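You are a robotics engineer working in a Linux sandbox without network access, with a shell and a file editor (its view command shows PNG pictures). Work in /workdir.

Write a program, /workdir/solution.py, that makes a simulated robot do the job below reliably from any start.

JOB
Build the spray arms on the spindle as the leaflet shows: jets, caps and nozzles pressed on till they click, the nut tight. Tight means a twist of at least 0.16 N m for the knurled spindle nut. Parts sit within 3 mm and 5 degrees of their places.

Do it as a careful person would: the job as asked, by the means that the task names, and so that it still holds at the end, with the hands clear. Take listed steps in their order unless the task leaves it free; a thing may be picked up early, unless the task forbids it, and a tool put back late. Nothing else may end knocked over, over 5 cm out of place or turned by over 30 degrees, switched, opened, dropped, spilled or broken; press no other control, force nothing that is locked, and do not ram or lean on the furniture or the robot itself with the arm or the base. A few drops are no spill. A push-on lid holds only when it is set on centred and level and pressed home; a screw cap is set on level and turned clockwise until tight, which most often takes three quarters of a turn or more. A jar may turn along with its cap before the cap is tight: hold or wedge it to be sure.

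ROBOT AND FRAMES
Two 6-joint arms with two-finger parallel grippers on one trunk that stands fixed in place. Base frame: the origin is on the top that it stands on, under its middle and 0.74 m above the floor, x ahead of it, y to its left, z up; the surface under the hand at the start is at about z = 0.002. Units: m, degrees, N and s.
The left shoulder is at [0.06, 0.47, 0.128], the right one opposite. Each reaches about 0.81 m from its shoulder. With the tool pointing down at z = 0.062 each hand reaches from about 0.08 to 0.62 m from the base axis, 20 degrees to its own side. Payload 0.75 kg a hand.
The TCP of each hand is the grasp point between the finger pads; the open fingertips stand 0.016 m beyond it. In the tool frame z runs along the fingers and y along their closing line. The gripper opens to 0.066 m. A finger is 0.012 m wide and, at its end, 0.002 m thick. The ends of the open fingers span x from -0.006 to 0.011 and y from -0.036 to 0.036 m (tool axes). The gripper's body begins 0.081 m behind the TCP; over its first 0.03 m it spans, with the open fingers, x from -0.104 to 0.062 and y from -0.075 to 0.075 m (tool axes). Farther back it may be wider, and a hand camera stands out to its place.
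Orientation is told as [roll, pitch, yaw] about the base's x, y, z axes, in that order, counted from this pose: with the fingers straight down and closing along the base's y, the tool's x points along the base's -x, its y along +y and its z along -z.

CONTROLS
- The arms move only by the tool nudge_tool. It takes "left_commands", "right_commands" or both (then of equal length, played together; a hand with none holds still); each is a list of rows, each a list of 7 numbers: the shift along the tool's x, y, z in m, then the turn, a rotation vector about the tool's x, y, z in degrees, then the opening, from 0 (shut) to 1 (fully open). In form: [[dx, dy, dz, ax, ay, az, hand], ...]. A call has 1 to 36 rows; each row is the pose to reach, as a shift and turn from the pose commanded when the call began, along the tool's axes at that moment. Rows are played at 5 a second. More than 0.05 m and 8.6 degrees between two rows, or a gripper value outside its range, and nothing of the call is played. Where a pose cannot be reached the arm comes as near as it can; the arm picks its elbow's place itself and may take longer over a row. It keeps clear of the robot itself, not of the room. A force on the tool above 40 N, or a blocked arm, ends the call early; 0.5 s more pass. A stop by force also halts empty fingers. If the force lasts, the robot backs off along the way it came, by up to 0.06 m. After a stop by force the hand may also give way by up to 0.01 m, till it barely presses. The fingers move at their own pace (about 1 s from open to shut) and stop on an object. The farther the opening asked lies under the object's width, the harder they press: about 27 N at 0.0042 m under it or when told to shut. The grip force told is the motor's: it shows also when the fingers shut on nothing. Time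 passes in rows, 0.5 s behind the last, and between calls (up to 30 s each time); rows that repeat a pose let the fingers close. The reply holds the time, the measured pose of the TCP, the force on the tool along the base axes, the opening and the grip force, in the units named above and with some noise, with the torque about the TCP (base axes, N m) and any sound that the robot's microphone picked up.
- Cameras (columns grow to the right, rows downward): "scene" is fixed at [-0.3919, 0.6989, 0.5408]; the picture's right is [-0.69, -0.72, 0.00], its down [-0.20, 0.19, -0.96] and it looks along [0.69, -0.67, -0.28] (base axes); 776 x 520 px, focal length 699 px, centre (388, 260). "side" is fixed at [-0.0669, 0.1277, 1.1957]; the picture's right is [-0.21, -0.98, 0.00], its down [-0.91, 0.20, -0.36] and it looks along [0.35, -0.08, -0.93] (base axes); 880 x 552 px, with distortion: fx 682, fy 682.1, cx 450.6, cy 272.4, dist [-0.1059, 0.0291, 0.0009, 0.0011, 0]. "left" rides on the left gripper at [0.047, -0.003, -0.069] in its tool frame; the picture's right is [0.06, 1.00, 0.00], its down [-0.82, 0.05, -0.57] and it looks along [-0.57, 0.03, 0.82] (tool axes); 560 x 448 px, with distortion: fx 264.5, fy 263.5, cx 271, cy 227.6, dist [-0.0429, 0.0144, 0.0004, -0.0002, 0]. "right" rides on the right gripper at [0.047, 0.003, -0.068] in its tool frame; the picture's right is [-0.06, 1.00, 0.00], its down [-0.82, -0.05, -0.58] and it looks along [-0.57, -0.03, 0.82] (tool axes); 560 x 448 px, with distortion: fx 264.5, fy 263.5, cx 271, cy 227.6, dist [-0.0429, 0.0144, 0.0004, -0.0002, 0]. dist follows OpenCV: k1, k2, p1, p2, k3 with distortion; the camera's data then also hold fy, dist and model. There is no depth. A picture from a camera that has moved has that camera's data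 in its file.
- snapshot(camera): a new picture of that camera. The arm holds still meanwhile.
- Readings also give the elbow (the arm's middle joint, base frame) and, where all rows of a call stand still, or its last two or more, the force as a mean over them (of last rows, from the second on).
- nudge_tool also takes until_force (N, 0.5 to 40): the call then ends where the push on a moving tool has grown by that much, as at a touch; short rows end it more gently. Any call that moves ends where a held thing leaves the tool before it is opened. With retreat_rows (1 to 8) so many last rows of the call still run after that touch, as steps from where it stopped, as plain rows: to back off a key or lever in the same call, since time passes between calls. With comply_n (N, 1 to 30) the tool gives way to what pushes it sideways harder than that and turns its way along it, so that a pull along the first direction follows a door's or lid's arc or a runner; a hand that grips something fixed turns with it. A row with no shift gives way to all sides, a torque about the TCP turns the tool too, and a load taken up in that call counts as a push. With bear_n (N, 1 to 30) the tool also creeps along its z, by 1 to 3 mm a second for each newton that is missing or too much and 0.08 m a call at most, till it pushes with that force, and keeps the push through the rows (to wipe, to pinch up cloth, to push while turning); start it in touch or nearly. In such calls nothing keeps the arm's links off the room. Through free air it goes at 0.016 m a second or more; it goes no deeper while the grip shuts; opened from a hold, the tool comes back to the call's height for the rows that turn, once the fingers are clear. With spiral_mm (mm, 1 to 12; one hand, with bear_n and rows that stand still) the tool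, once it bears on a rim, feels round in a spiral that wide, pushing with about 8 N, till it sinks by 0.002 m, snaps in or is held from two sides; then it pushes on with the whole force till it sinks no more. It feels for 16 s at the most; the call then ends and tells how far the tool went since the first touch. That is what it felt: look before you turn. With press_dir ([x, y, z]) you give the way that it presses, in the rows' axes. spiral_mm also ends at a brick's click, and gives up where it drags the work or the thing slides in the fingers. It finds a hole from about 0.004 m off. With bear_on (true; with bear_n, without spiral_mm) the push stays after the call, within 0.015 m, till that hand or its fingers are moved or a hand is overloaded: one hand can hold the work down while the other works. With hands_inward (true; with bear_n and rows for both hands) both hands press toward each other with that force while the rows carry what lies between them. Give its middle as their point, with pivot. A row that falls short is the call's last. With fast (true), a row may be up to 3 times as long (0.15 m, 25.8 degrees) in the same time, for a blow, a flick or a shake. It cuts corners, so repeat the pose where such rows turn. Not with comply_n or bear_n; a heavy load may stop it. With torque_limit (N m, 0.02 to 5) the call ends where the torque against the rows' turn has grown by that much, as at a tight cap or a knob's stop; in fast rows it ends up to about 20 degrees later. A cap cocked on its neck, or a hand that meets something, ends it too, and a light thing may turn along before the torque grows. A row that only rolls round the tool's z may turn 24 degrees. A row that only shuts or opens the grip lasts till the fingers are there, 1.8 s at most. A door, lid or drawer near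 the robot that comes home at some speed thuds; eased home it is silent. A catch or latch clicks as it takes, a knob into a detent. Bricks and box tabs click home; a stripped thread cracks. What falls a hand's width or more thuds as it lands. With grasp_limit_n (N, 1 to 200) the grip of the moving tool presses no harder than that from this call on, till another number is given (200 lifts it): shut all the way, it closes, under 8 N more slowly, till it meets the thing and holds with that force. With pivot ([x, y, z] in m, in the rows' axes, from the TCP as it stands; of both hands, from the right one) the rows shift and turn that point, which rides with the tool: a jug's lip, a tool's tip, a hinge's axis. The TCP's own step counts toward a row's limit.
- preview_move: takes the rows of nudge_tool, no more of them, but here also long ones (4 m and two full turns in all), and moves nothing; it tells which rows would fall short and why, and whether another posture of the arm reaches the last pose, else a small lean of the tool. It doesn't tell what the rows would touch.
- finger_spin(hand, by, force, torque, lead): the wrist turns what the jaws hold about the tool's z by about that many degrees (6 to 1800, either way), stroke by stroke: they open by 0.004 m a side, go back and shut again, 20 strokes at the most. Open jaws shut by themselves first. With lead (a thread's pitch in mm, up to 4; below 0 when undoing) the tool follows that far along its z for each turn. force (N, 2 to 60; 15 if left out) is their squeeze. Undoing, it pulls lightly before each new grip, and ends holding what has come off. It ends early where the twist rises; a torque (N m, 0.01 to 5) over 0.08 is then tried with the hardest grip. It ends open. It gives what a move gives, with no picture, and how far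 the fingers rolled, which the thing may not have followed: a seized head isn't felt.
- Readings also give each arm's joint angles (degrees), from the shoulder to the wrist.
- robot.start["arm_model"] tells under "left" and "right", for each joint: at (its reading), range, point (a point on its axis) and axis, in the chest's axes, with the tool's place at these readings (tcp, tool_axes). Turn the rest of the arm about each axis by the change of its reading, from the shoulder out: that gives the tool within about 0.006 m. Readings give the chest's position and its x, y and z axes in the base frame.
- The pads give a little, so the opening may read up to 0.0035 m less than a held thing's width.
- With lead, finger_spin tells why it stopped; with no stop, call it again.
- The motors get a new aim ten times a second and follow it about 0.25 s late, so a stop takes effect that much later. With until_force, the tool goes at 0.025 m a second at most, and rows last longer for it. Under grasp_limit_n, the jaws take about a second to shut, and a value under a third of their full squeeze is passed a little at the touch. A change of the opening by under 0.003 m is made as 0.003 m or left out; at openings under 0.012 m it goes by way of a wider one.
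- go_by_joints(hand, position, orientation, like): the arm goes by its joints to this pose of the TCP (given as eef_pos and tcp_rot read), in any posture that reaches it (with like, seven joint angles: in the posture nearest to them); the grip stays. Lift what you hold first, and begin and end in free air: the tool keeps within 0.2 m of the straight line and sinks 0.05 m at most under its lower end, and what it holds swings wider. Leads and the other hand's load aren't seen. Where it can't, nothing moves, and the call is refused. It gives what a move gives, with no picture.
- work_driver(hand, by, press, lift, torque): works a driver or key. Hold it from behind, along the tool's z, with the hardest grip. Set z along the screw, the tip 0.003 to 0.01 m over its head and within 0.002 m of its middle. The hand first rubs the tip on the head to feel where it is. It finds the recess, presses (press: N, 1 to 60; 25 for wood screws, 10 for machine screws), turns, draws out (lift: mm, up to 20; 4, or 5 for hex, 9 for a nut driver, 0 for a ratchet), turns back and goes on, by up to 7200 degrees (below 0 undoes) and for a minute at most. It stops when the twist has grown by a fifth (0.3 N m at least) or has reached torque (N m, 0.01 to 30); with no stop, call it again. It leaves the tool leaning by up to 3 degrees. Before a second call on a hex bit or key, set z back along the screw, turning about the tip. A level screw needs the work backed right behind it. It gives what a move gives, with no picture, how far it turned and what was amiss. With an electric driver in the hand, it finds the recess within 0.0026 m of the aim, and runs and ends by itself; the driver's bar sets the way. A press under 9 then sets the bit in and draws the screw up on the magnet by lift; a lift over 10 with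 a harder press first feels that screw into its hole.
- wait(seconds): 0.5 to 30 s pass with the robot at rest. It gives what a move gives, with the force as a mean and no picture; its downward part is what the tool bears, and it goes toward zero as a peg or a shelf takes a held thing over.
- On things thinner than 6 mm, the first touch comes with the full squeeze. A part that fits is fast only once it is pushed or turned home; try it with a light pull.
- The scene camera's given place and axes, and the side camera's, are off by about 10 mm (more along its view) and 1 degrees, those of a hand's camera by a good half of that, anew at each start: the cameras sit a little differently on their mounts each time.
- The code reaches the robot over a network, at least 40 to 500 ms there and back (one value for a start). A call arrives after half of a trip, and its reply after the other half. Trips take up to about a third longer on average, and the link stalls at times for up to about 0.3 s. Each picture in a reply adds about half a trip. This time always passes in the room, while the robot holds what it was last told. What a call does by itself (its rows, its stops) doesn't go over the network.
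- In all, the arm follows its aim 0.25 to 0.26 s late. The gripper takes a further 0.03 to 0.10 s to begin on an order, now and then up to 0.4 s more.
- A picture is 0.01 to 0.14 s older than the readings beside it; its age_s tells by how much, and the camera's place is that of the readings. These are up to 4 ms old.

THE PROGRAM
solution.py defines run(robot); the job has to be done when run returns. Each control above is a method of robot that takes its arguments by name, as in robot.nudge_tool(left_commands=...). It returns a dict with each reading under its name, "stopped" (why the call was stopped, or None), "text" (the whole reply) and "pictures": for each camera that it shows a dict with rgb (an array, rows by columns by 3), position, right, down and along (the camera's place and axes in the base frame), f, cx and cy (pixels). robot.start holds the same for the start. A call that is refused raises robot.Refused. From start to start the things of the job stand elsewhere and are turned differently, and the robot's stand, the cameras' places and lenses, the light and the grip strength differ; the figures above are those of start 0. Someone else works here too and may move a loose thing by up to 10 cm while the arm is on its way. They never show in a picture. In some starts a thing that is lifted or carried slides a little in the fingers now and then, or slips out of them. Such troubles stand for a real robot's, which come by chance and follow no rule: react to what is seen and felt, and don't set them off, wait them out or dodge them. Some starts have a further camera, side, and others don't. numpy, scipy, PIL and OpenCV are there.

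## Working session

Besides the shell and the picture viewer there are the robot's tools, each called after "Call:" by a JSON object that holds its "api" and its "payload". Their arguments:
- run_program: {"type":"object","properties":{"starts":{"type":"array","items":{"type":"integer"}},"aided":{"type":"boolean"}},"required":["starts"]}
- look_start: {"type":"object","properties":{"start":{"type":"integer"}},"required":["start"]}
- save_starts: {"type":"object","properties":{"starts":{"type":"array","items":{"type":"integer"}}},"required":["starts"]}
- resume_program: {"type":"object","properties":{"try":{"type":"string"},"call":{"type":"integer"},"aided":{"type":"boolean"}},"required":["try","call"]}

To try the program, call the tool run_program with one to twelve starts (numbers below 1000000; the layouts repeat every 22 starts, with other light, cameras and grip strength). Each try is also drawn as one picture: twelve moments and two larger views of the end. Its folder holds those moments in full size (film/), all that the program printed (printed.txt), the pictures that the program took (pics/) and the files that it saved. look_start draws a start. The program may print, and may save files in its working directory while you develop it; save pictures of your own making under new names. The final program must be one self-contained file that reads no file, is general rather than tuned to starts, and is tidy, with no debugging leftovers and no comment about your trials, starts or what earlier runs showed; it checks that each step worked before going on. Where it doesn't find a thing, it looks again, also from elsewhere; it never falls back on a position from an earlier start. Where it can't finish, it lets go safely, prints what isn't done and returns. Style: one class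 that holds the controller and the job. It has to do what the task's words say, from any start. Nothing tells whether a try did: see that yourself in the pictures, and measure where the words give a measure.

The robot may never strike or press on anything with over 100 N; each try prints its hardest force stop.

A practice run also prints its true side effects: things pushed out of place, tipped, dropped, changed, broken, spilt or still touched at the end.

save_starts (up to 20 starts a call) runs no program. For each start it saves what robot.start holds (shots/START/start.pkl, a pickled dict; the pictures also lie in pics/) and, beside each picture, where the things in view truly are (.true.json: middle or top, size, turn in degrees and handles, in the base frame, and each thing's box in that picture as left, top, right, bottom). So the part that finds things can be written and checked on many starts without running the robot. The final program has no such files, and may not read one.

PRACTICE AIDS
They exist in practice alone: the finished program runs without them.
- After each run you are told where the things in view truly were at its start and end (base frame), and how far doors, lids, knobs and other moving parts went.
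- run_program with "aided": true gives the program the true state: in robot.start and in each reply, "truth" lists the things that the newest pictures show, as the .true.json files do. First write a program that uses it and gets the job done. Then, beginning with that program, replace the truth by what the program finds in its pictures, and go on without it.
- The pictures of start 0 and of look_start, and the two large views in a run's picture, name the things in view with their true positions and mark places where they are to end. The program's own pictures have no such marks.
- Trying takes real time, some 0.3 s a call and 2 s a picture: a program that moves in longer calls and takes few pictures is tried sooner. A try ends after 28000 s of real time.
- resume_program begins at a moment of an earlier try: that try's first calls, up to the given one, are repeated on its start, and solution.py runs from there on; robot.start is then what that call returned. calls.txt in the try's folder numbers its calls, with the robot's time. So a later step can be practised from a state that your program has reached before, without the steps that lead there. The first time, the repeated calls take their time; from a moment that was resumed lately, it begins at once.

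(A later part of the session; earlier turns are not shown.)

```bash
cd /workdir; cat src/1_head.py src/2_arm.py src/3_vision.py
```

```text
"""Builds the dishwasher's spray arms on their spindle, with the right hand and its camera."""
import heapq
import time
from functools import partial
from itertools import combinations
from types import SimpleNamespace

import cv2
import numpy as np
from scipy.ndimage import maximum_filter
from scipy.spatial import cKDTree
from scipy.spatial.transform import Rotation

MM, DEG = 0.001, np.pi / 180
UP = np.array([0.0, 0.0, 1.0])


class Trouble(Exception):
    """A step has not worked."""


# ---------------------------------------------------------------- poses

def turn(vector):
    """Rotation matrix of a rotation vector (rad)."""
    return cv2.Rodrigues(np.array(vector, float))[0]


def turn_vector(rotation):
    return Rotation.from_matrix(rotation).as_rotvec()


def pose(position=(0, 0, 0), rotation=None):
    """4 x 4 pose."""
    result = np.eye(4)
    result[:3, 3] = position
    if rotation is not None:
        result[:3, :3] = rotation
    return result


def carry(frame, points):
    """Points given in a frame, told in that frame's parent."""
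    return np.asarray(points) @ frame[:3, :3].T + frame[:3, 3]


def inverse(frame):
    return pose(-frame[:3, :3].T @ frame[:3, 3], frame[:3, :3].T)


def lifted(frame, height):
    return pose(height * UP) @ frame


def heading(frame):
    """Turn of a frame about the vertical, by its y axis."""
    return np.arctan2(-frame[0, 1], frame[1, 1])


def wrapped(angle, period=2 * np.pi):
    return (angle + period / 2) % period - period / 2


def flat_distance(a, b):
    return np.hypot(a[0] - b[0], a[1] - b[1])


# ---------------------------------------------------------------- the right arm

SHOULDER = np.array([0.06, -0.47, 0.128])
ELBOW_SET, UPPER_ARM, FOREARM, HAND = 0.05955, 0.3, 0.3, 0.2
LINKS = np.array([SHOULDER, [0, 0, 0], [ELBOW_SET, 0, UPPER_ARM], [0, 0, 0], [0, 0, FOREARM], [0, 0, 0]])
JOINT_AXES = np.array([[0, 0, 1], [0, 1, 0], [0, 1, 0], [0, 0, 1], [0, 1, 0], [0, 0, 1.0]])
JOINT_RANGE = np.array([[-170, -95, 24, -160, 12, -170], [170, 67, 174, 160, 122, 170]]) * DEG
STIFFNESS = np.array([150.0, 265.0, 227.0, 30.0, 37.0, 10.0])  # N m / rad
DOWNWARD = np.diag([-1.0, 1.0, -1.0])
TIPS = np.array([4, 0, 17]) * MM  # the point between the fingers' ends, in the tool frame
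FULL_OPENING = 66 * MM


def chain(joints):
    """The tool's pose, and a point and the direction of each joint's axis."""
    rotation, position, points, axes = np.eye(3), np.zeros(3), [], []
    for link, axis, angle in zip(LINKS, JOINT_AXES, joints):
        position = position + rotation @ link
        points.append(position)
        axes.append(rotation @ axis)
        rotation = rotation @ turn(axis * angle)
    return pose(position + HAND * rotation[:, 2], rotation), np.array(points), np.array(axes)


def joint_angles(tool):
    """The joint angles that give a pose of the tool, elbow up; beyond the reach, those of the stretched arm."""
    x, y, z = tool[:3, 3] - HAND * tool[:3, 2] - SHOULDER
    upper, span, slope = np.hypot(ELBOW_SET, UPPER_ARM), np.linalg.norm([x, y, z]), np.arctan2(np.hypot(x, y), z)
    at_shoulder = np.arccos(np.clip((upper ** 2 + span ** 2 - FOREARM ** 2) / (2 * upper * span), -1, 1))
    at_wrist = np.arccos(np.clip((FOREARM ** 2 + span ** 2 - upper ** 2) / (2 * FOREARM * span), -1, 1))
    waist, shoulder = np.arctan2(y, x), slope - at_shoulder - np.arctan2(ELBOW_SET, UPPER_ARM)
    wrist = (turn(waist * UP) @ turn([0, slope + at_wrist, 0])).T @ tool[:3, :3]
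    return np.array([waist, shoulder, slope + at_wrist - shoulder, np.arctan2(wrist[1, 2], wrist[0, 2]),
                     np.arccos(np.clip(wrist[2, 2], -1, 1)), np.arctan2(wrist[2, 1], -wrist[2, 0])])


def own_weight(joints):
    """The torque (N m) that the arm's weight puts on each joint."""
    tool, points, axes = chain(joints)
    torque = np.zeros(6)
    for last, middle, mass in ((1, (points[1] + points[2]) / 2, 0.8), (2, (points[2] + points[4]) / 2, 0.75),
                               (5, points[4] + 0.08 * tool[:3, 2], 0.7)):
        arms = middle - points[:last + 1]
        torque[:last + 1] += 9.8 * mass * (axes[:last + 1, 1] * arms[:, 0] - axes[:last + 1, 0] * arms[:, 1])
    return torque


def point_slopes(joints, point):
    """How a point of the tool moves with each joint: 3 x 6."""
    tool, points, axes = chain(joints)
    return np.cross(axes, carry(tool, point) - points).T


def hand_pose(tips, yaw=0.0, lean=0.0):
    """The tool with its fingers' ends at a point; lean tips the fingers away from the camera's side."""
    rotation = turn(yaw * UP) @ turn([0, -lean, 0]) @ DOWNWARD
    return pose(tips - rotation @ TIPS, rotation)


# ---------------------------------------------------------------- fitting shapes to pictures

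def project(view, points):
    """Pixels of points, and whether each lies in the picture."""
    local = (points - view.camera[:3, 3]) @ view.camera[:3, :3]
    x, y = local[..., 0] / np.maximum(local[..., 2], 1e-3), local[..., 1] / np.maximum(local[..., 2], 1e-3)
    k1, k2, p1, p2, k3 = view.dist
    r2 = np.minimum(x * x + y * y, 4.0)
    gain = 1 + r2 * (k1 + r2 * (k2 + r2 * k3))
    u = view.lens[0, 0] * (x * gain + 2 * p1 * x * y + p2 * (r2 + 2 * x * x)) + view.lens[0, 2]
    v = view.lens[1, 1] * (y * gain + 2 * p2 * x * y + p1 * (r2 + 2 * y * y)) + view.lens[1, 2]
    rows, columns = view.lab.shape[:2]
    return np.stack([u, v], -1), (local[..., 2] > 0.01) & (u > 3) & (u < columns - 4) & (v > 3) & (v < rows - 4)


def sample(image, pixels):
    """Bilinear samples of an image at a 2-D array of pixels."""
    return cv2.remap(image, pixels.astype(np.float32), None, cv2.INTER_LINEAR, borderMode=cv2.BORDER_REPLICATE)


def cone(z0, z1, r0, r1=None, x=0.0, y=0.0, rims=(True, True)):
    """Upright truncated cone, sizes in mm."""
    return SimpleNamespace(round=True, x=x * MM, y=y * MM, z0=z0 * MM, z1=z1 * MM, a=r0 * MM,
                           b=(r0 if r1 is None else r1) * MM, rims=rims)


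def circle(z, r, x=0.0, y=0.0):
    """Mouth of a bore, which may lie a chamfer's depth under the surface; sizes in mm."""
    return cone(z, z, r, x=x, y=y, rims=(False, True))


def box(z0, z1, half_x, half_y, x=0.0, y=0.0, rims=(True, True)):
    """Upright box, sizes in mm."""
    return SimpleNamespace(round=False, x=x * MM, y=y * MM, z0=z0 * MM, z1=z1 * MM, a=half_x * MM, b=half_y * MM, rims=rims)


def hidden(shape, points, eye, margin=-0.15 * MM):
    """Whether a shape, grown by a margin, stands between the points and the eye (all in its frame)."""
    rays = eye - points
    rays = np.where(np.abs(rays) < 1e-9, 1e-9, rays)
    result = np.zeros(len(points), bool)
    for solid in shape:
        if solid.z1 - solid.z0 < 0.5 * MM:
            continue
        start = points - [solid.x, solid.y, 0]
        ends = (np.array([[solid.z0 - margin], [solid.z1 + margin]]) - start[:, 2]) / rays[:, 2]
        near, far = np.maximum(ends.min(0), 0), np.minimum(ends.max(0), 1)
        if solid.round:
            slope = (solid.b - solid.a) / (solid.z1 - solid.z0)
            radius, growth = solid.a + margin + slope * (start[:, 2] - solid.z0), slope * rays[:, 2]
            a = rays[:, 0] ** 2 + rays[:, 1] ** 2 - growth ** 2
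            b = start[:, 0] * rays[:, 0] + start[:, 1] * rays[:, 1] - radius * growth
            c = start[:, 0] ** 2 + start[:, 1] ** 2 - radius ** 2
            steps = np.array([near, far, np.clip(-b / np.maximum(a, 1e-12), near, far)])
            result |= (near < far) & ((a * steps ** 2 + 2 * b * steps + c).min(0) < 0)
        else:
            for axis, half in enumerate((solid.a + margin, solid.b + margin)):
                ends = (np.array([[-half], [half]]) - start[:, axis]) / rays[:, axis]
                near, far = np.maximum(near, ends.min(0)), np.minimum(far, ends.max(0))
            result |= near < far
    return result


def outline(shape, eye, step):
    """Points and tangents of a shape's edges as seen from the eye (all in its frame)."""
    points, tangents, sunk = [], [], []

    def line(start, end):
        start, span = np.array(start), np.subtract(end, start)
        length = np.linalg.norm(span)
        count = int(np.clip(length / step, 1, 40))
        points.append(start + span * ((np.arange(count) + 0.5) / count)[:, None])
        tangents.append(np.tile(span / length, (count, 1)))

    for solid in shape:
        centre = np.array([solid.x, solid.y, 0])
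        if solid.round:
            x, y, z = eye - centre
            for sharp, height, radius in zip(solid.rims, (solid.z0, solid.z1), (solid.a, solid.b)):
                angle = np.linspace(0, 2 * np.pi, int(np.clip(2 * np.pi * radius / step, 10, 48)), endpoint=False)
                if not sharp:
                    angle = angle[(x * np.cos(angle) + y * np.sin(angle) < radius) & (height > solid.z0)]
                points.append(centre + np.stack([radius * np.cos(angle), radius * np.sin(angle), 0 * angle + height], 1))
                tangents.append(np.stack([-np.sin(angle), np.cos(angle), 0 * angle], 1))
            if solid.z1 - solid.z0 > 1.5 * MM:
                cosine = (solid.a + (solid.b - solid.a) * (z - solid.z0) / (solid.z1 - solid.z0)) / max(np.hypot(x, y), 1e-6)
                for sign in (-1, 1) if abs(cosine) < 0.95 else ():
                    angle = np.arctan2(y, x) + sign * np.arccos(cosine)
                    out = np.array([np.cos(angle), np.sin(angle), 0])
                    line(centre + solid.a * out + [0, 0, solid.z0], centre + solid.b * out + [0, 0, solid.z1])
        else:
            corners = centre + np.array([[1, 1, 0], [-1, 1, 0], [-1, -1, 0], [1, -1, 0]]) * [solid.a, solid.b, 0]
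            for k in range(4):
                for wanted, z in zip(solid.rims, (solid.z0, solid.z1)):
                    if wanted:
                        line(corners[k - 1] + [0, 0, z], corners[k] + [0, 0, z])
                if solid.z1 - solid.z0 > 20 * MM:
                    line(corners[k] + [0, 0, solid.z0], corners[k] + [0, 0, solid.z1])
        sunk += [solid.z0 == solid.z1] * (sum(map(len, points)) - len(sunk))
    points, tangents = np.vstack(points), np.vstack(tangents)
    keep = ~hidden(shape, points + 1.5 * MM * np.outer(sunk, UP), eye)
    return points[keep], tangents[keep]


def surface(shape, step):
    """Points all over a shape's sides and tops, about a step apart."""
    def spread(low, high):
        return np.linspace(low, high, int((high - low) / step) + 2)

    points = []
    for solid in shape:
        if solid.round:
            rings = [(np.interp(z, (solid.z0, solid.z1), (solid.a, solid.b)), z) for z in spread(solid.z0, solid.z1)]
            for radius, z in rings + [(radius, solid.z1) for radius in spread(0, solid.b)[:-1]]:
                angles = np.linspace(0, 2 * np.pi, int(2 * np.pi * radius / step) + 8, endpoint=False)
                points.append(np.stack([solid.x + radius * np.cos(angles), solid.y + radius * np.sin(angles), 0 * angles + z], 1))
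        else:
            x, y, z = np.meshgrid(spread(-solid.a, solid.a), spread(-solid.b, solid.b), spread(solid.z0, solid.z1))
            outer = (np.abs(x) == solid.a) | (np.abs(y) == solid.b) | (z == solid.z1)
            points.append(np.stack([x + solid.x, y + solid.y, z], -1)[outer])
    return np.vstack(points)


def uncovered(view, points, pixels, covers):
    """Whether neither the fingers nor any of the covering things stand before the points."""
    free = sample(view.fingers, pixels[None])[0] == 0
    for cover in covers:
        back = inverse(cover.place)
        free &= ~hidden(cover.shape, carry(back, points), carry(back, view.camera[:3, 3]), 0.4 * MM)
    return free


def edge_points(view, shape, place, covers=()):
    """The edge points of a placed shape that a view can show: points (in the shape's frame), pixels and normals."""
    eye = carry(inverse(place), view.camera[:3, 3])
    points, tangents = outline(shape, eye, 3 * np.linalg.norm(eye) / view.lens[0, 0])
    world = carry(place, points)
    pixels, keep = project(view, world)
    along = project(view, carry(place, points + 0.2 * MM * tangents))[0] - pixels
    normals = along[:, ::-1] * [1, -1] / (np.linalg.norm(along, axis=1, keepdims=True) + 1e-9)
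    if keep.any():
        keep &= uncovered(view, world, pixels, covers)
    return points[keep], pixels[keep], normals[keep]


def find_edges(view, pixels, normals, reach, tint=1.0):
    """Distance along each normal to the likeliest edge within reach (px), and that edge's strength."""
    steps = np.arange(-reach - 1.5, reach + 1.51, 0.5)
    line = pixels[:, None] + steps[:, None] * normals[:, None]
    side = normals[:, None, ::-1] * [1, -1]
    colour = (sample(view.lab, line) + sample(view.lab, line + side) + sample(view.lab, line - side)) / 3
    slope = np.linalg.norm((colour[:, 3:] - colour[:, :-3]) * np.float32([1, tint, tint]), axis=2)
    steps = (steps[3:] + steps[:-3]) / 2
    left, middle, right = slope[:, :-2], slope[:, 1:-1], slope[:, 2:]
    score = np.sqrt(middle) * ((middle >= left) & (middle > right)) * np.exp(-0.5 * (steps[1:-1] / reach) ** 2)
    rows, best = np.arange(len(pixels)), score.argmax(1)
    left, middle, right = left[rows, best], middle[rows, best], right[rows, best]
    shift = 0.25 * (right - left) / np.maximum(2 * middle - left - right, 1e-6)
    return steps[1:-1][best] + np.clip(shift, -0.25, 0.25), middle * (score[rows, best] > 0)


def edge_scores(view, pixels, reach):
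    """For each row of pixels, how well they lie on edges; reach holds the steps across those edges."""
    across, lengthwise = (np.linalg.norm(sample(view.lab, pixels + step) - sample(view.lab, pixels - step), axis=2)
                          for step in (reach, reach[:, ::-1] * [1, -1]))
    return ((across - lengthwise) / (across + lengthwise + 6)).mean(1)


def slide_shape(views, shape, place, span, covers=()):
    """The place, shifted level by up to span, at which most of a shape's edge points lie on edges."""
    shifts = np.mgrid[-10:11, -10:11].reshape(2, -1).T * span / 10
    score = np.zeros(len(shifts))
    for view in views:
        points, pixels, normals = edge_points(view, shape, place, covers)
        if len(points) >= 4:
            slopes = np.array([project(view, carry(place, points) + MM * unit)[0] - pixels for unit in np.eye(3)[:2]]) / MM
            score += edge_scores(view, pixels + np.tensordot(shifts, slopes, 1), max(1.0, 0.06 * span * np.abs(slopes).max()) * normals)
    return pose([*shifts[np.argmax(score - 1e-3 * np.linalg.norm(shifts, axis=1))], 0]) @ place


def swing_shape(view, shape, place, span, covers):
    """The place, turned about its axis by up to span, at which most of a shape's edge points lie on edges."""
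    ranked = [(-1.0, place)]
    for coarse in np.arange(-span, span + DEG, 6 * DEG):
        points, _, normals = edge_points(view, shape, place @ pose(rotation=turn(coarse * UP)), covers)
        outer = np.hypot(*points[:, :2].T) > 25 * MM
        if outer.sum() >= 20:
            places = [place @ pose(rotation=turn((coarse + fine) * UP)) for fine in np.arange(-3, 3, 0.2) * DEG]
            pixels = np.array([project(view, carry(turned, points[outer]))[0] for turned in places])
            ranked += zip(edge_scores(view, pixels, 2 * normals[outer]), places)
    return max(ranked, key=lambda pair: pair[0])[1]


def fit_shape(views, shape, place, doubt, reaches, covers=(), tint=1.0):
    """Move a shape till its edges lie on those in the views.

    doubt holds how far off the given place may be: three lengths and three angles, along and about its parent's axes.
    Returns the new place and the share of the shape's edge points that found an edge there.
    """
    state, share = np.zeros(6), 0.0
    weight = np.diag(1 / np.square(doubt))

    def placed(change):
        return pose(place[:3, 3] + change[:3], turn(change[3:]) @ place[:3, :3])

    for reach in reaches:
        slopes, gaps, strengths = [], [], []
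        for view in views:
            points, pixels, normals = edge_points(view, shape, placed(state), covers)
            if len(points) < 4:
                continue
            gap, strength = find_edges(view, pixels, normals, reach, tint)
            moved = [project(view, carry(placed(state + 1e-5 * unit), points))[0] for unit in np.eye(6)]
            slopes.append(((np.array(moved) - pixels) * normals).sum(2).T / 1e-5)
            gaps.append(gap)
            strengths.append(strength)
        if not gaps:
            return place, 0.0
        slope, gap, strength = np.vstack(slopes), np.concatenate(gaps), np.concatenate(strengths)
        trust = np.clip((strength - 1.5) / 8, 0, 1)
        step = np.zeros(6)
        for scale in np.geomspace(reach, max(reach / 4, 0.4), 6):
            pull = trust / (1 + ((gap - slope @ step) / scale) ** 2) / max(scale, 1) ** 2
            step = np.linalg.solve(slope.T @ (slope * pull[:, None]) + weight, slope.T @ (pull * gap) - weight @ state)
        state += step
        share = np.mean((np.abs(gap - slope @ step) < 0.8) & (strength > 2.5))
    return placed(state), share


def blot(mask, view, solid, place):
    """Mark in a mask where a placed solid covers a view."""
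    pixels = project(view, carry(place, surface([solid], solid.a / 2)))[0]
    cv2.fillConvexPoly(mask, cv2.convexHull(np.int32(pixels)), 255)


def finger_mask(view, mount):
    """Where the fingers cover a view."""
    mask = np.zeros(view.rgb.shape[:2], np.uint8)
    corners = np.array([[-1, 0, 17], [9.5, 0, 17], [9.5, 2, 17], [23, 19, -38], [30, 70, -45], [-40, 70, -66], [-14, 4, -66]])
    for side in (-1, 1):
        local = carry(inverse(mount), (corners * MM + [0, view.width / 2, 0]) * [1, side, 1])
        cv2.fillPoly(mask, [np.int32((local / local[:, 2:]) @ view.lens[:2].T)], 255)
    return cv2.dilate(mask, np.ones((9, 9), np.uint8))
```

```bash
cd /workdir; cat src/4_calib.py src/5_find.py src/6_plan.py src/7_survey.py
```

```text
# ---------------------------------------------------------------- calibrating arm and camera

def rays_through(view, pixels):
    """Directions of pixels in the camera's frame, with z = 1."""
    flat = cv2.undistortPoints(np.reshape(pixels, (-1, 1, 2)).astype(float), view.lens, view.dist)[:, 0]
    return np.c_[flat, np.ones(len(flat))]


def matched_rays(views):
    """Spots that two views both show: the views' numbers and the rays in each."""
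    sift, found = cv2.SIFT_create(1500, contrastThreshold=0.02, enable_precise_upscale=True), []
    for view in views:
        spots, looks = sift.detectAndCompute(cv2.cvtColor(view.rgb, cv2.COLOR_RGB2GRAY), 255 - view.fingers)
        small = np.array([spot.size < 9 for spot in spots], bool)
        if small.sum() > 10:
            looks = np.sqrt(looks[small] / looks[small].sum(1, keepdims=True))
            found.append((rays_through(view, [spot.pt for spot in spots])[small], looks))
        else:
            found.append(None)
    result = []
    for i, j in combinations([k for k in range(len(views)) if found[k]], 2):
        likeness = found[i][1] @ found[j][1].T
        best, (second, first) = likeness.argmax(1), np.partition(likeness, -2, axis=1)[:, -2:].T
        a, b = found[i][0], found[j][0][best]
        keep = (1 - first < 0.55 * (1 - second)) & (likeness.argmax(0)[best] == np.arange(len(best)))
        keep &= np.linalg.norm(a - b, axis=1) > 0.01
        if keep.sum() >= 10:
            chosen = np.flatnonzero(keep)[::keep.sum() // 150 + 1]
            result.append((np.full(len(chosen), i), np.full(len(chosen), j), a[chosen], b[chosen]))
    return [np.concatenate(column) for column in zip(*result)]


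def ray_gaps(cameras, first, second, a, b):
    """By what angle each pair of rays fails to meet."""
    a, b = np.einsum("nij,nj->ni", cameras[first, :3, :3], a), np.einsum("nij,nj->ni", cameras[second, :3, :3], b)
    base = cameras[second, :3, 3] - cameras[first, :3, 3]
    across_a, across_b = np.cross(base, a), np.cross(base, b)
    size = (np.cross(across_a, cameras[second, :3, 2]) ** 2 + np.cross(across_b, cameras[first, :3, 2]) ** 2).sum(1)
    return (across_a * b).sum(1) / np.sqrt(size + 1e-12)


def meeting_points(cameras, first, second, a, b):
    """The points in the room at which pairs of rays meet at a fair angle."""
    good = np.abs(ray_gaps(cameras, first, second, a, b)) < 0.1 * DEG
    a, b = np.einsum("nij,nj->ni", cameras[first, :3, :3], a), np.einsum("nij,nj->ni", cameras[second, :3, :3], b)
    across = np.cross(a, b)
    depth = (np.cross(cameras[second, :3, 3] - cameras[first, :3, 3], b) * across).sum(1) / (across ** 2 + 1e-12).sum(1)
    good &= (depth > 0.05) & (np.linalg.norm(across, axis=1) > 0.12 * np.linalg.norm(a, axis=1) * np.linalg.norm(b, axis=1))
    return (cameras[first, :3, 3] + depth[:, None] * a)[good]


# ---------------------------------------------------------------- the things of the job

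def small_part(name, count, colour, grip, *shape):
    """A round part. Its colour is a hue (degrees) with a saturation, or a word; grip is how high the fingers' ends go."""
    return SimpleNamespace(name=name, count=count, colour=colour, grip=grip * MM, yaw=0.0, shape=list(shape), stubs=None,
                           radius=max(solid.a for solid in shape), height=max(solid.z1 for solid in shape))


def spray_arm(name, yaw, bar, hub, top, stubs):
    """A bar along y with a hub, which the leaflet shows turned by yaw on the stand.

    Each stub is told by its distance from the hub, its radius, that of its mouth, and the part that goes on it.
    """
    fittings = {side * y * MM: part for y, _, _, part in stubs for side in (-1, 1)}
    stubs = {side * y * MM: [cone(bar.z1 / MM, top - 1.5, radius, y=side * y, rims=(True, False)), circle(top, mouth, y=side * y)]
             for y, radius, mouth, _ in stubs for side in (-1, 1)}
    return SimpleNamespace(name=name, count=1, colour=None, grip=bar.z1 + 3 * MM, yaw=yaw * DEG, radius=hub.a, height=hub.z1,
                           bar=bar, stubs=stubs, stub_top=top * MM, fittings=fittings,
                           shape=[bar, hub, circle(hub.z1 / MM - 1, 6.1)] + sum(stubs.values(), []))


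def tapered(radius, shoulder, top, top_radius, foot=0.0):
    return cone(foot, shoulder, radius, rims=(True, False)), cone(shoulder, top, radius, top_radius, rims=(False, True))


RING = small_part("bearing ring", 2, "white", 3, cone(1.1, 12, 16.9), circle(11.4, 6.15))
SLEEVE = small_part("spacer sleeve", 1, "black", 6, cone(1.1, 22, 11.85), circle(21.3, 6.25))
WASHER = small_part("thrust washer", 1, (29, 0.9), 2, cone(0.9, 8, 15), circle(7.5, 6.15))
CAP = small_part("flushing cap", 2, (150, 0.6), 3.5, *tapered(10.9, 14.6, 16.7, 9.8))
DRIVE_JET = small_part("drive jet", 2, (62, 0.78), 4, *tapered(8.4, 12.5, 18, 5), circle(18, 1.9))
WASH_JET = small_part("wash jet", 4, (-77, 0.78), 4, *DRIVE_JET.shape)
NOZZLE = small_part("rinse nozzle", 4, (96, 0.58), 3, *tapered(7, 10.4, 17.2, 4), circle(17.2, 0.95))
NUT = small_part("spindle nut", 1, "black", 8, cone(0, 7, 10.5), *tapered(15.6, 19.9, 22.1, 14.1, foot=7))
WASH_ARM = spray_arm("wash arm", 0, box(0.4, 16.7, 13.8, 161.3), cone(0, 25.6, 21.8), 26,
                     [(146, 5.8, 4.3, CAP), (112, 4.1, 2.2, DRIVE_JET), (80, 4.1, 2.2, WASH_JET), (48, 4.1, 2.2, WASH_JET)])
RINSE_ARM = spray_arm("rinse arm", 90, box(0.2, 14.1, 7.8, 115), cone(0, 29.8, 17.7), 23.7,
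                      [(100, 3.35, 1.3, NOZZLE), (55, 3.35, 1.3, NOZZLE)])
STAND = SimpleNamespace(name="stand", count=1, colour=None, radius=70 * MM, height=0.0, shape=[
    box(0, 7.1, 44, 54.6), box(0, 5.1, 14.4, 144.7), box(5, 50.5, 11.8, 9.6, y=130.1), box(5, 50.5, 11.8, 9.6, y=-130.1),
    cone(7, 14, 27.6, 20.7, rims=(True, False)), cone(14, 39.4, 20.7, rims=(False, True)), cone(39.4, 151.4, 5.8),
    cone(151.4, 164, 3.9, rims=(False, False)), circle(165.1, 3)])
KINDS = [WASH_ARM, RINSE_ARM, RING, WASHER, NUT, SLEEVE, CAP, DRIVE_JET, WASH_JET, NOZZLE]
COLLAR_TOP, SHAFT_TOP, SPINDLE_TOP = 40 * MM, 154 * MM, 166 * MM


def thing(kind, place, shape=None, step=4 * MM):
    shape = shape or kind.shape
    return SimpleNamespace(kind=kind, place=place, shape=shape, points=surface(shape, step), fittings={})


def cloud(things):
    return np.vstack([carry(item.place, item.points) for item in things])


def shifted(shape, y, z):
    return [SimpleNamespace(**{**vars(solid), "y": solid.y + y, "z0": solid.z0 + z, "z1": solid.z1 + z}) for solid in shape]


def fitted_shape(kind, fittings):
    """An arm's shape with parts on its stubs; fittings tells their kinds by the stubs' places."""
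    return kind.shape[:3] + [solid for y, stub in kind.stubs.items()
                             for solid in (shifted(fittings[y].shape, y, kind.bar.z1 + 1.2 * MM) if y in fittings else stub)]


def middle(part):
    return carry(part.place, part.kind.height / 2 * UP)


def tilt(place):
    return np.arccos(np.clip(place[2, 2], -1, 1))


# ---------------------------------------------------------------- finding things on the bench

CELL = 2 * MM
BENCH = np.stack(np.meshgrid(np.arange(0, 0.68, CELL), np.arange(-0.64, 0.22, CELL), [12 * MM], indexing="ij"), -1)[:, :, 0]
FREE_BENCH = (np.linalg.norm(BENCH - SHOULDER * [1, 1, 0], axis=2) > 0.11) & (np.linalg.norm(BENCH, axis=2) > 0.07)


def doubts(x, y, z, tilt=0.01, yaw=0.01):
    """For fit_shape, from mm and degrees."""
    return np.array([x * MM, y * MM, z * MM, tilt * DEG, tilt * DEG, yaw * DEG])


def bench_picture(views, covers):
    """The bench from straight above: for each cell, the median colour over the views that show it (else not a number)."""
    layers = []
    for view in views:
        blocked = view.fingers.copy()
        for cover in covers:
            for solid in cover.shape:
                if cover.place[2, 3] + solid.z1 > 35 * MM:
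                    blot(blocked, view, solid, cover.place)
        pixels, shown = project(view, BENCH)
        rays = BENCH - view.camera[:3, 3]
        shown &= (sample(blocked, pixels) == 0) & (rays[..., 2] < -0.5 * np.linalg.norm(rays, axis=2))
        layers.append(np.where(shown[..., None], sample(view.lab, pixels), np.nan))
    layers = np.sort(layers, axis=0)
    count = np.isfinite(layers).sum(0, keepdims=True)
    return (np.take_along_axis(layers, (count - 1) // 2, 0) + np.take_along_axis(layers, count // 2, 0))[0] / 2


def saturations(lab):
    """Hue and saturation as a complex number, which shadows hardly change."""
    return lab[..., 1] / (lab[..., 0] + 16) + 1j * (lab[..., 2] / (lab[..., 0] + 16))


def likeness(lab, colour):
    """How well Lab colours match a part's, from 0 to 1."""
    tint = saturations(lab)
    if isinstance(colour, str):
        shade = (lab[..., 0] - 35) / 60 if colour == "white" else (55 - lab[..., 0]) / 22
        return np.nan_to_num(np.clip(shade, 0, 1) * np.exp(-(np.abs(tint) / 0.18) ** 4))
    tint = tint * np.exp(-1j * colour[0] * DEG) / colour[1]
    return np.nan_to_num(np.exp(-(np.minimum(tint.real - 1, 0) / 0.45) ** 4 - (np.angle(tint) / (17 * DEG)) ** 4))


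def peaks(score, count, least):
    """The cells of a score's highest peaks."""
    cells = np.argwhere((score == maximum_filter(score, 11)) & (score > least))
    return [tuple(cell) for cell in cells[np.argsort(-score[tuple(cells.T)])[:count]]]


def spots_by_colour(picture, kind):
    """Where a patch of a round part's colour and size stands out."""
    away = np.hypot(*np.mgrid[-13:14, -13:14]) * CELL
    inside = (away < 0.85 * kind.radius) & (away > 7 * MM if kind is RING else True)
    outside = (away > kind.radius + 2 * MM) & (away < kind.radius + 8 * MM)
    bore = away < 4 * MM if kind is RING else outside
    score = cv2.filter2D(likeness(picture, kind.colour), -1, inside / inside.sum() - 0.5 * (outside / outside.sum() + bore / bore.sum()))
    return [pose(BENCH[cell] * [1, 1, 0]) for cell in peaks(score * FREE_BENCH, kind.count + 10, 0.08)]


def spots_by_outline(picture, kind):
    """Where, and turned how, the edges run as those of a long thing do."""
    slopes = cv2.Sobel(picture, -1, 0, 1) + 1j * cv2.Sobel(picture, -1, 1, 0)
    field = np.nan_to_num((slopes ** 2).sum(2))
    field /= np.abs(field) + 30 ** 2
    field = [cv2.GaussianBlur(half, None, 1) for half in (field.real, field.imag)]
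    points, tangents = outline(kind.shape[:3], 10 * UP, 4 * MM)
    yaws, scores = np.arange(-90, 90, 2.5) * DEG, []
    for yaw in yaws:
        cells = np.round(points @ turn(yaw * UP).T / CELL).astype(int) + 85
        pattern = np.zeros((171, 171), complex)
        pattern[cells[:, 0], cells[:, 1]] = -((tangents[:, 0] + 1j * tangents[:, 1]) * np.exp(1j * yaw)) ** 2 / len(points)
        scores.append(cv2.filter2D(field[0], -1, pattern.real) + cv2.filter2D(field[1], -1, pattern.imag))
    best = np.argmax(scores, 0)
    return [pose(BENCH[cell] * [1, 1, 0], turn(yaws[best[cell]] * UP)) for cell in peaks(np.max(scores, 0), 6, 0.1)]


def colour_share(views, kind, place, covers=()):
    """How much of a placed part shows its colour."""
    if kind.colour is None:
        return 1.0
    angles = np.arange(12) * 30 * DEG
    points = carry(place, [[0.7 * kind.radius * np.cos(angle), 0.7 * kind.radius * np.sin(angle), share * kind.height]
                           for angle in angles for share in (0.5, 0.8)])
    shares = []
    for view in views:
        pixels, shown = project(view, points)
        shown &= uncovered(view, points, pixels, covers)
        shares += list(likeness(sample(view.lab, pixels[None])[0], kind.colour)[shown])
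    return np.mean(shares) if len(shares) >= 8 else 0.0


def nearest_views(views, point, count=6):
    """The views that show a point from nearest."""
    shown = []
    for view in views:
        pixel, inside = project(view, point[None])
        if inside[0] and not sample(view.fingers, pixel[None])[0, 0]:
            shown.append(view)
    return sorted(shown, key=lambda view: np.linalg.norm(view.camera[:3, 3] - point))[:count]


def locate(views, kind, place, span, covers):
    """The true place of a thing that lies within span of a guess, and how sure that is, from 0 to 1."""
    place = slide_shape(views, kind.shape, place, span, covers)
    if kind.colour is None:
        return fit_shape(views, kind.shape, place, doubts(2, 2, 2, tilt=0.5, yaw=3), (6, 4, 2.5, 1.5), covers)
    doubt = doubts(2, 2, 1, tilt=5, yaw=15 if 45 * DEG < tilt(place) < 135 * DEG else 0.01)
    place, share = fit_shape(views, kind.shape, place, doubt, (4, 2.5, 1.5, 1.5), covers)
    return place, share * min(1.0, 2 * colour_share(views, kind, place, covers))


def ways_to_lie(kind, spot):
    """The places that a fallen part may have at a spot: on its head, or on its side."""
    ways = [] if kind in (RING, WASHER, SLEEVE) else [pose(spot + kind.height * UP, DOWNWARD)]
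    for yaw in np.arange(0, 360, 30) * DEG:
        rotation = turn(yaw * UP) @ turn([0, -np.pi / 2, 0])
        ways.append(pose(spot + kind.radius * UP - rotation[:, 2] * kind.height / 2, rotation))
    return ways


def sightings(views, picture, kind, covers, fallen=False):
    """The places where a thing of that kind seems to be, each with a score from 0 to 1, the best first."""
    found = []
    for spot in (spots_by_colour if kind.colour else spots_by_outline)(picture, kind):
        near = nearest_views(views, spot[:3, 3] + 10 * MM * UP, 4 if fallen else 6)
        ways = [spot] + (ways_to_lie(kind, spot[:3, 3]) if fallen and kind.colour else [])
        place, score = max((locate(near, kind, way, 15 * MM, covers) for way in ways), key=lambda result: result[1])
        found.append((score * min(1.0, 0.5 + 0.25 * len(near)), place))
    found.sort(key=lambda sighting: -sighting[0])
    return [(score, place) for k, (score, place) in enumerate(found)
            if all(flat_distance(place[:3, 3], other[:3, 3]) > kind.radius for _, other in found[:k])]


# ---------------------------------------------------------------- keeping clear

# The hand, in mm along the tool's axes; "back" counts from the fingers' ends.
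FINGER_BACK, FINGER_FRONT, FINGER_REAR, FINGER_THICKNESS = np.array([[0, 55, 70, 89], [-1, -20, -27, -27], [9.5, 24, 30, 30],
                                                                     [2.5, 20, 23, 30]]) * MM
HAND_BLOCKS = np.array([[[-32, -78, 89], [32, 78, 135]], [[35, -18, 78], [64, 18, 120]],
                        [[-106, -28, 103], [0, 28, 180]], [[-35, -35, 135], [35, 35, 240]]]) * MM
ROBOT_BASES = np.vstack([surface([cone(0, 12, 108), cone(12, 90, 72)], 6 * MM) + SHOULDER * [1, 1, 0],
                         surface([cone(0, 100, 48), cone(100, 300, 25, x=-15)], 6 * MM)])


def leaflet(points):
    """A slab in the place of the printed sheet that stands among these points; a list of one, or of none."""
    points = points[(points[:, 2] > 0.04) & (points[:, 2] < 0.4) & (np.linalg.norm(points - SHOULDER, axis=1) < 1.1)]
    if len(points) < 200:
        return []
    trios = points[np.random.default_rng(0).integers(len(points), size=(200, 3))]
    normals = np.cross(trios[:, 1] - trios[:, 0], trios[:, 2] - trios[:, 0]) + 1e-12
    normals /= np.linalg.norm(normals, axis=1, keepdims=True)
    within = np.abs(normals @ points.T - (normals * trios[:, 0]).sum(1, keepdims=True)) < 2 * MM
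    sheet = points[within[np.argmax(within.sum(1) * (np.abs(normals[:, 2]) < 0.9))]]
    sheet = sheet[cKDTree(sheet).query(sheet, 15)[0][:, -1] < 20 * MM]
    if len(sheet) < 100:
        return []
    normal = np.linalg.svd(sheet - sheet.mean(0), full_matrices=False)[2][2]
    normal *= np.sign(normal @ (SHOULDER - sheet[0]))
    level = np.cross(UP, normal) / np.linalg.norm(np.cross(UP, normal))
    frame = pose(sheet.mean(0), np.array([level, np.cross(normal, level), normal]).T)
    low, high = np.percentile(carry(inverse(frame), sheet)[:, :2] / MM, [0.2, 99.8], axis=0) + [[-16, 0], [16, 25]]
    low[1] = -frame[2, 3] / frame[2, 1] / MM
    return [thing(None, frame, [box(-25, 1, *(high - low) / 2, *(high + low) / 2)], 7 * MM)]


def clutter(picture, known):
    """Points over the brightly coloured patches of the bench that belong to none of the known points."""
    coloured = cv2.erode(np.uint8(np.nan_to_num(np.abs(saturations(picture))) > 0.45), np.ones((2, 2)))[::2, ::2] > 0
    cells = BENCH[::2, ::2][coloured]
    cells = cells[cKDTree(known[:, :2]).query(cells[:, :2])[0] > 14 * MM]
    return np.vstack([cells, cells + 18 * MM * UP])


def plain_cells(picture, centre):
    """The cells of the bench that lie well within the even surface round a point."""
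    colours = np.nan_to_num(picture)
    usual = np.median(colours[np.linalg.norm(BENCH - centre, axis=2) < 0.13], axis=0)
    plain = np.linalg.norm((colours - usual) * [0.4, 1, 1], axis=2) < 8
    return BENCH[cv2.distanceTransform(np.uint8(plain), cv2.DIST_L2, 3) * CELL > 22 * MM][::5] * [1, 1, 0]


def block_gap(points, low, high):
    """Distance of the nearest point from a block; below zero inside it."""
    beyond = np.maximum(low - points, points - high)
    return (np.linalg.norm(np.maximum(beyond, 0), axis=1) + np.minimum(beyond.max(1), 0)).min(initial=1.0)


def hand_gap(points, tool, opening):
    """How far the hand at this pose keeps from the points, and its body from the bench."""
    local = carry(inverse(tool), points) * [1, 1, -1] + TIPS[2] * UP
    local = local[np.abs(local - 0.1 * UP).max(1) < 0.15]
    front, rear, thickness = (np.interp(local[:, 2], FINGER_BACK, size) for size in (FINGER_FRONT, FINGER_REAR, FINGER_THICKNESS))
    zero = 0 * front
    finger = block_gap(np.c_[local[:, 0], np.abs(local[:, 1]) - opening / 2, local[:, 2]],
                       np.c_[front, zero, zero], np.c_[rear, thickness, zero + FINGER_BACK[-1]])
    lowest = carry(tool, np.array([[-106, 0, -88], [64, 0, -61]]) * MM)[:, 2].min()
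    return min(finger, lowest, *(block_gap(local, *block) for block in HAND_BLOCKS))


def forearm_gap(points, joints):
    elbow, wrist = chain(joints)[1][[2, 4]]
    shares = np.clip((points - elbow) @ (wrist - elbow) / FOREARM ** 2, 0, 1)
    return np.linalg.norm(points - elbow - shares[:, None] * (wrist - elbow), axis=1).min(initial=1.0) - 30 * MM


# ---------------------------------------------------------------- controller and job

# Where the hand looks over the bench from: x, y, z of its fingers' ends (m), yaw and lean (degrees).
SURVEY = [(0.22, -0.47, 0.24, 0, -10), (0.32, -0.50, 0.22, 0, 0), (0.36, -0.47, 0.15, 15, 30), (0.42, -0.48, 0.22, 10, 10),
          (0.38, -0.42, 0.22, 80, 0), (0.32, -0.45, 0.25, 45, 15), (0.44, -0.36, 0.22, 0, 10), (0.30, -0.36, 0.30, -20, 15),
          (0.18, -0.33, 0.22, 0, -10), (0.10, -0.29, 0.23, 30, -5), (0.12, -0.20, 0.22, 0, -10), (0.24, -0.22, 0.23, 0, 0),
          (0.33, -0.22, 0.23, 0, 0), (0.30, -0.25, 0.33, 0, 25), (0.43, -0.22, 0.23, 10, 12), (0.36, -0.14, 0.23, -75, 0),
          (0.33, -0.10, 0.24, -45, 15), (0.41, -0.08, 0.21, 15, 20), (0.41, -0.06, 0.16, -10, 25), (0.38, -0.02, 0.20, 50, 22),
          (0.30, 0.02, 0.20, 55, 20), (0.31, -0.06, 0.21, 0, 5), (0.22, -0.06, 0.21, 0, 0), (0.15, -0.10, 0.21, 0, -5),
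          (0.20, -0.16, 0.23, 100, 0), (0.25, -0.30, 0.23, 150, 0)]

# What the leaflet puts on the spindle, from below.
STACK = [RING, WASH_ARM, SLEEVE, RING, RINSE_ARM, WASHER]
SURE = 0.5  # the score from which a thing counts as seen
PADS = TIPS - 4 * MM * UP  # the middle of the grip, in the tool frame


def seat_height(count):
    """How high the stack is with so many parts."""
    return COLLAR_TOP + sum(round(kind.height, 3) for kind in STACK[:count])


def centred_in_fingers(kind, place):
    """A part's place in the tool's frame, once the fingers have closed on it."""
    axis = place[:3, 2] * [1, 0, 1] / np.hypot(place[0, 2], place[2, 2])
    centre = carry(place, kind.height / 2 * UP) * [1, 0, 1] + [0, 0.7 * MM, 0]
    return pose(centre - axis * kind.height / 2, np.array([np.cross([0, 1, 0], axis), [0, 1, 0], axis]).T)
```

```bash
cd /workdir; cat devsol.py devlog.py devstate.py; cat tmp/presses.py; cat tools.py; ls runs | tail -20
```

```text
import sys; sys.path.insert(0,'/workdir')
import importlib, core, devstate, json, pickle
from devlog import Logged
def run(robot):
    importlib.reload(core); importlib.reload(devstate)
    r=Logged(robot); core.ROBOT=r; core.LOG=open('debug.txt','w'); devstate.trace(core,r)
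    if robot.start['clock']>0:
        import exp; importlib.reload(exp); return exp.go(core,r)
    devstate.hook(core,r,'states'); core.run(r)
import pickle
class Logged:
    """wraps robot, logs all calls"""
    def __init__(s,robot):
        s.r=robot; s.start=robot.start; s.Refused=robot.Refused; s.f=open('log.pkl','wb'); s.n=0
        s._put('start',{},robot.start)
    def _put(s,name,kw,r):
        r={k:v for k,v in r.items()}
        if r.get('pictures'):
            import cv2
            P={}
            for c,p in r['pictures'].items():
                P[c]={k:v for k,v in p.items() if k!='rgb'}
                P[c]['png']=cv2.imencode('.png',p['rgb'][:,:,::-1],[cv2.IMWRITE_PNG_COMPRESSION,1])[1].tobytes()
            r['pictures']=P
        pickle.dump((s.n,name,kw,r),s.f); s.f.flush(); s.n+=1
    def __getattr__(s,name):
        fn=getattr(s.r,name)
        def call(**kw):
            try: r=fn(**kw)
            except s.Refused as e:
                s._put(name,kw,{'refused':str(e)}); raise
            s._put(name,kw,r); return r
        return call
import pickle,io
def dump(core,b,path,**extra):
    names={id(k):k.name for k in core.KINDS+[core.STAND]}
    class P(pickle.Pickler):
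        def persistent_id(s,o): return names.get(id(o))
    st={k:v for k,v in vars(b).items() if k not in('robot','reply')}
    with open(path,'wb') as f: P(f).dump((st,extra))
def load(core,robot,path):
    K={k.name:k for k in core.KINDS+[core.STAND]}
    class U(pickle.Unpickler):
        def persistent_load(s,n): return K[n]
    st,extra=U(open(path,'rb')).load()
    b=core.Builder.__new__(core.Builder); vars(b).update(getattr(core,'DEFAULTS',{})); vars(b).update(st); b.robot=robot; b.reply=robot.start
    return b,extra
def hook(core,r,folder):
    """dump the state at each step's start"""
    import os; os.makedirs(folder,exist_ok=True)
    att=core.Builder.attempt; count=[0]
    def attempt(b,step,*a,**k):
        dump(core,b,f'{folder}/{count[0]:02d}_{r.n-1}.pkl',step=count[0]); count[0]+=1
        return att(b,step,*a,**k)
    core.Builder.attempt=attempt; return count
def trace(core,r):
    """record every play and look"""
    import sys
    f=open('trace.pkl','wb'); g=open('looks.pkl','wb'); play,look=core.Builder.play,core.Builder.look
    def p(b,*a,**k):
        try: return play(b,*a,**k)
        finally: pickle.dump(dict(n=r.n-1,fn=sys._getframe(1).f_code.co_name,aim=b.aim,joints=b.joints,band=b.friction_band(b.joints),tips=b.tips,force=b.reply['right_ft_force']),f); f.flush()
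    def T(p): return None if p is None else (p.kind.name,p.place.copy(),dict((y,k.name) for y,k in p.fittings.items()))
    def l(b,*a,**k):
        v=look(b,*a,**k); fr=sys._getframe(1); loc=fr.f_locals
        pickle.dump(dict(n=r.n,fn=fr.f_code.co_name,joints=v.joints,width=v.width,camera=v.camera,mount=b.mount,tool=b.tool,lens=v.lens,dist=v.dist,held=T(b.held),part=T(loc['part']) if 'part' in loc else None,y=loc.get('y'),stack=[T(p) for p in b.stack],stand=b.stand and b.stand.place,cal=(b.base,b.offsets,b.flex)),g); g.flush()
        return v
    core.Builder.play,core.Builder.look=p,l
def stream(path):
    out=[]
    with open(path,'rb') as f:
        while True:
            try: x=pickle.load(f)
            except Exception: return out
            out+=x if isinstance(x,list) else [x]
import sys,re,glob
for d in sys.argv[1:]:
    print('==',d)
    cur=None
    for l in open(d+'/debug.txt'):
        t=l.split()
        if t[1]=='press':
            if cur: print(cur)
            m=re.search(r'yaw (\S+) tilt (\S+)\)',l)
            cur='%s %s y=%s yaw=%s t=%s'%(t[0],t[2],t[4],m.group(1),m.group(2))
        elif cur and t[1]=='stub': stub=t[2]
        elif cur and t[1]=='sink': last=re.search(r'\[(.*)\]',l).group(1).split()
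        elif cur and t[1]=='MISSED': cur+=' MISS(%s,%s)'%(stub,last[2])
        elif cur and t[1]=='depth': cur+=' depth %s %s stub %s'%(t[2],t[3],stub)
        elif cur and t[1] in('STOP','SHIFT','TROUBLE'): cur+=' '+t[1]
    print(cur)
import numpy as np, cv2, pickle, json, glob
from PIL import Image
def load(s): return pickle.load(open(f'/workdir/shots/{s}/start.pkl','rb'))
def truth(s):
    out=[]
    for f in sorted(glob.glob(f'/workdir/shots/{s}/pics/*.true.json')):
        for t in json.load(open(f))['things']:
            if not any(o['name']==t['name'] and o.get('centre')==t.get('centre') for o in out): out.append(t)
    return out
def crop(src,box,scale,dst):
    im=Image.open(src).convert('RGB').crop(box)
    im=im.resize((int(im.width*scale),int(im.height*scale)),Image.LANCZOS); im.save(dst)
def sheet(files,cols,dst,scale=1.0,labels=None):
    ims=[cv2.imread(f) if isinstance(f,str) else f for f in files]
    ims=[cv2.resize(i,None,fx=scale,fy=scale,interpolation=cv2.INTER_AREA if scale<1 else cv2.INTER_CUBIC) for i in ims]
    h=max(i.shape[0] for i in ims); w=max(i.shape[1] for i in ims)
    rows=(len(ims)+cols-1)//cols
    S=np.zeros((rows*h,cols*w,3),np.uint8)
    for k,i in enumerate(ims):
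        r,c=divmod(k,cols); S[r*h:r*h+i.shape[0],c*w:c*w+i.shape[1]]=i
        if labels: cv2.putText(S,str(labels[k]),(c*w+4,r*h+16),cv2.FONT_HERSHEY_SIMPLEX,0.55,(0,255,255),2)
    cv2.imwrite(dst,S)
def readlog(run):
    out=[]
    with open(f'/workdir/runs/{run}/log.pkl','rb') as f:
        while True:
            try: out.append(pickle.load(f))
            except Exception: break
    return out
def rgb(p): return cv2.imdecode(np.frombuffer(p['png'],np.uint8),1)[:,:,::-1].copy()
022_start13
022_start15
022_start16
022_start2
022_start21
022_start5
022_start7
022_start8
023_start2
023_start7
023_start8
024_start2
025_start15
025_start2
025_start5
025_start8
026_start15
027_start15
028_start8
029_start8
```

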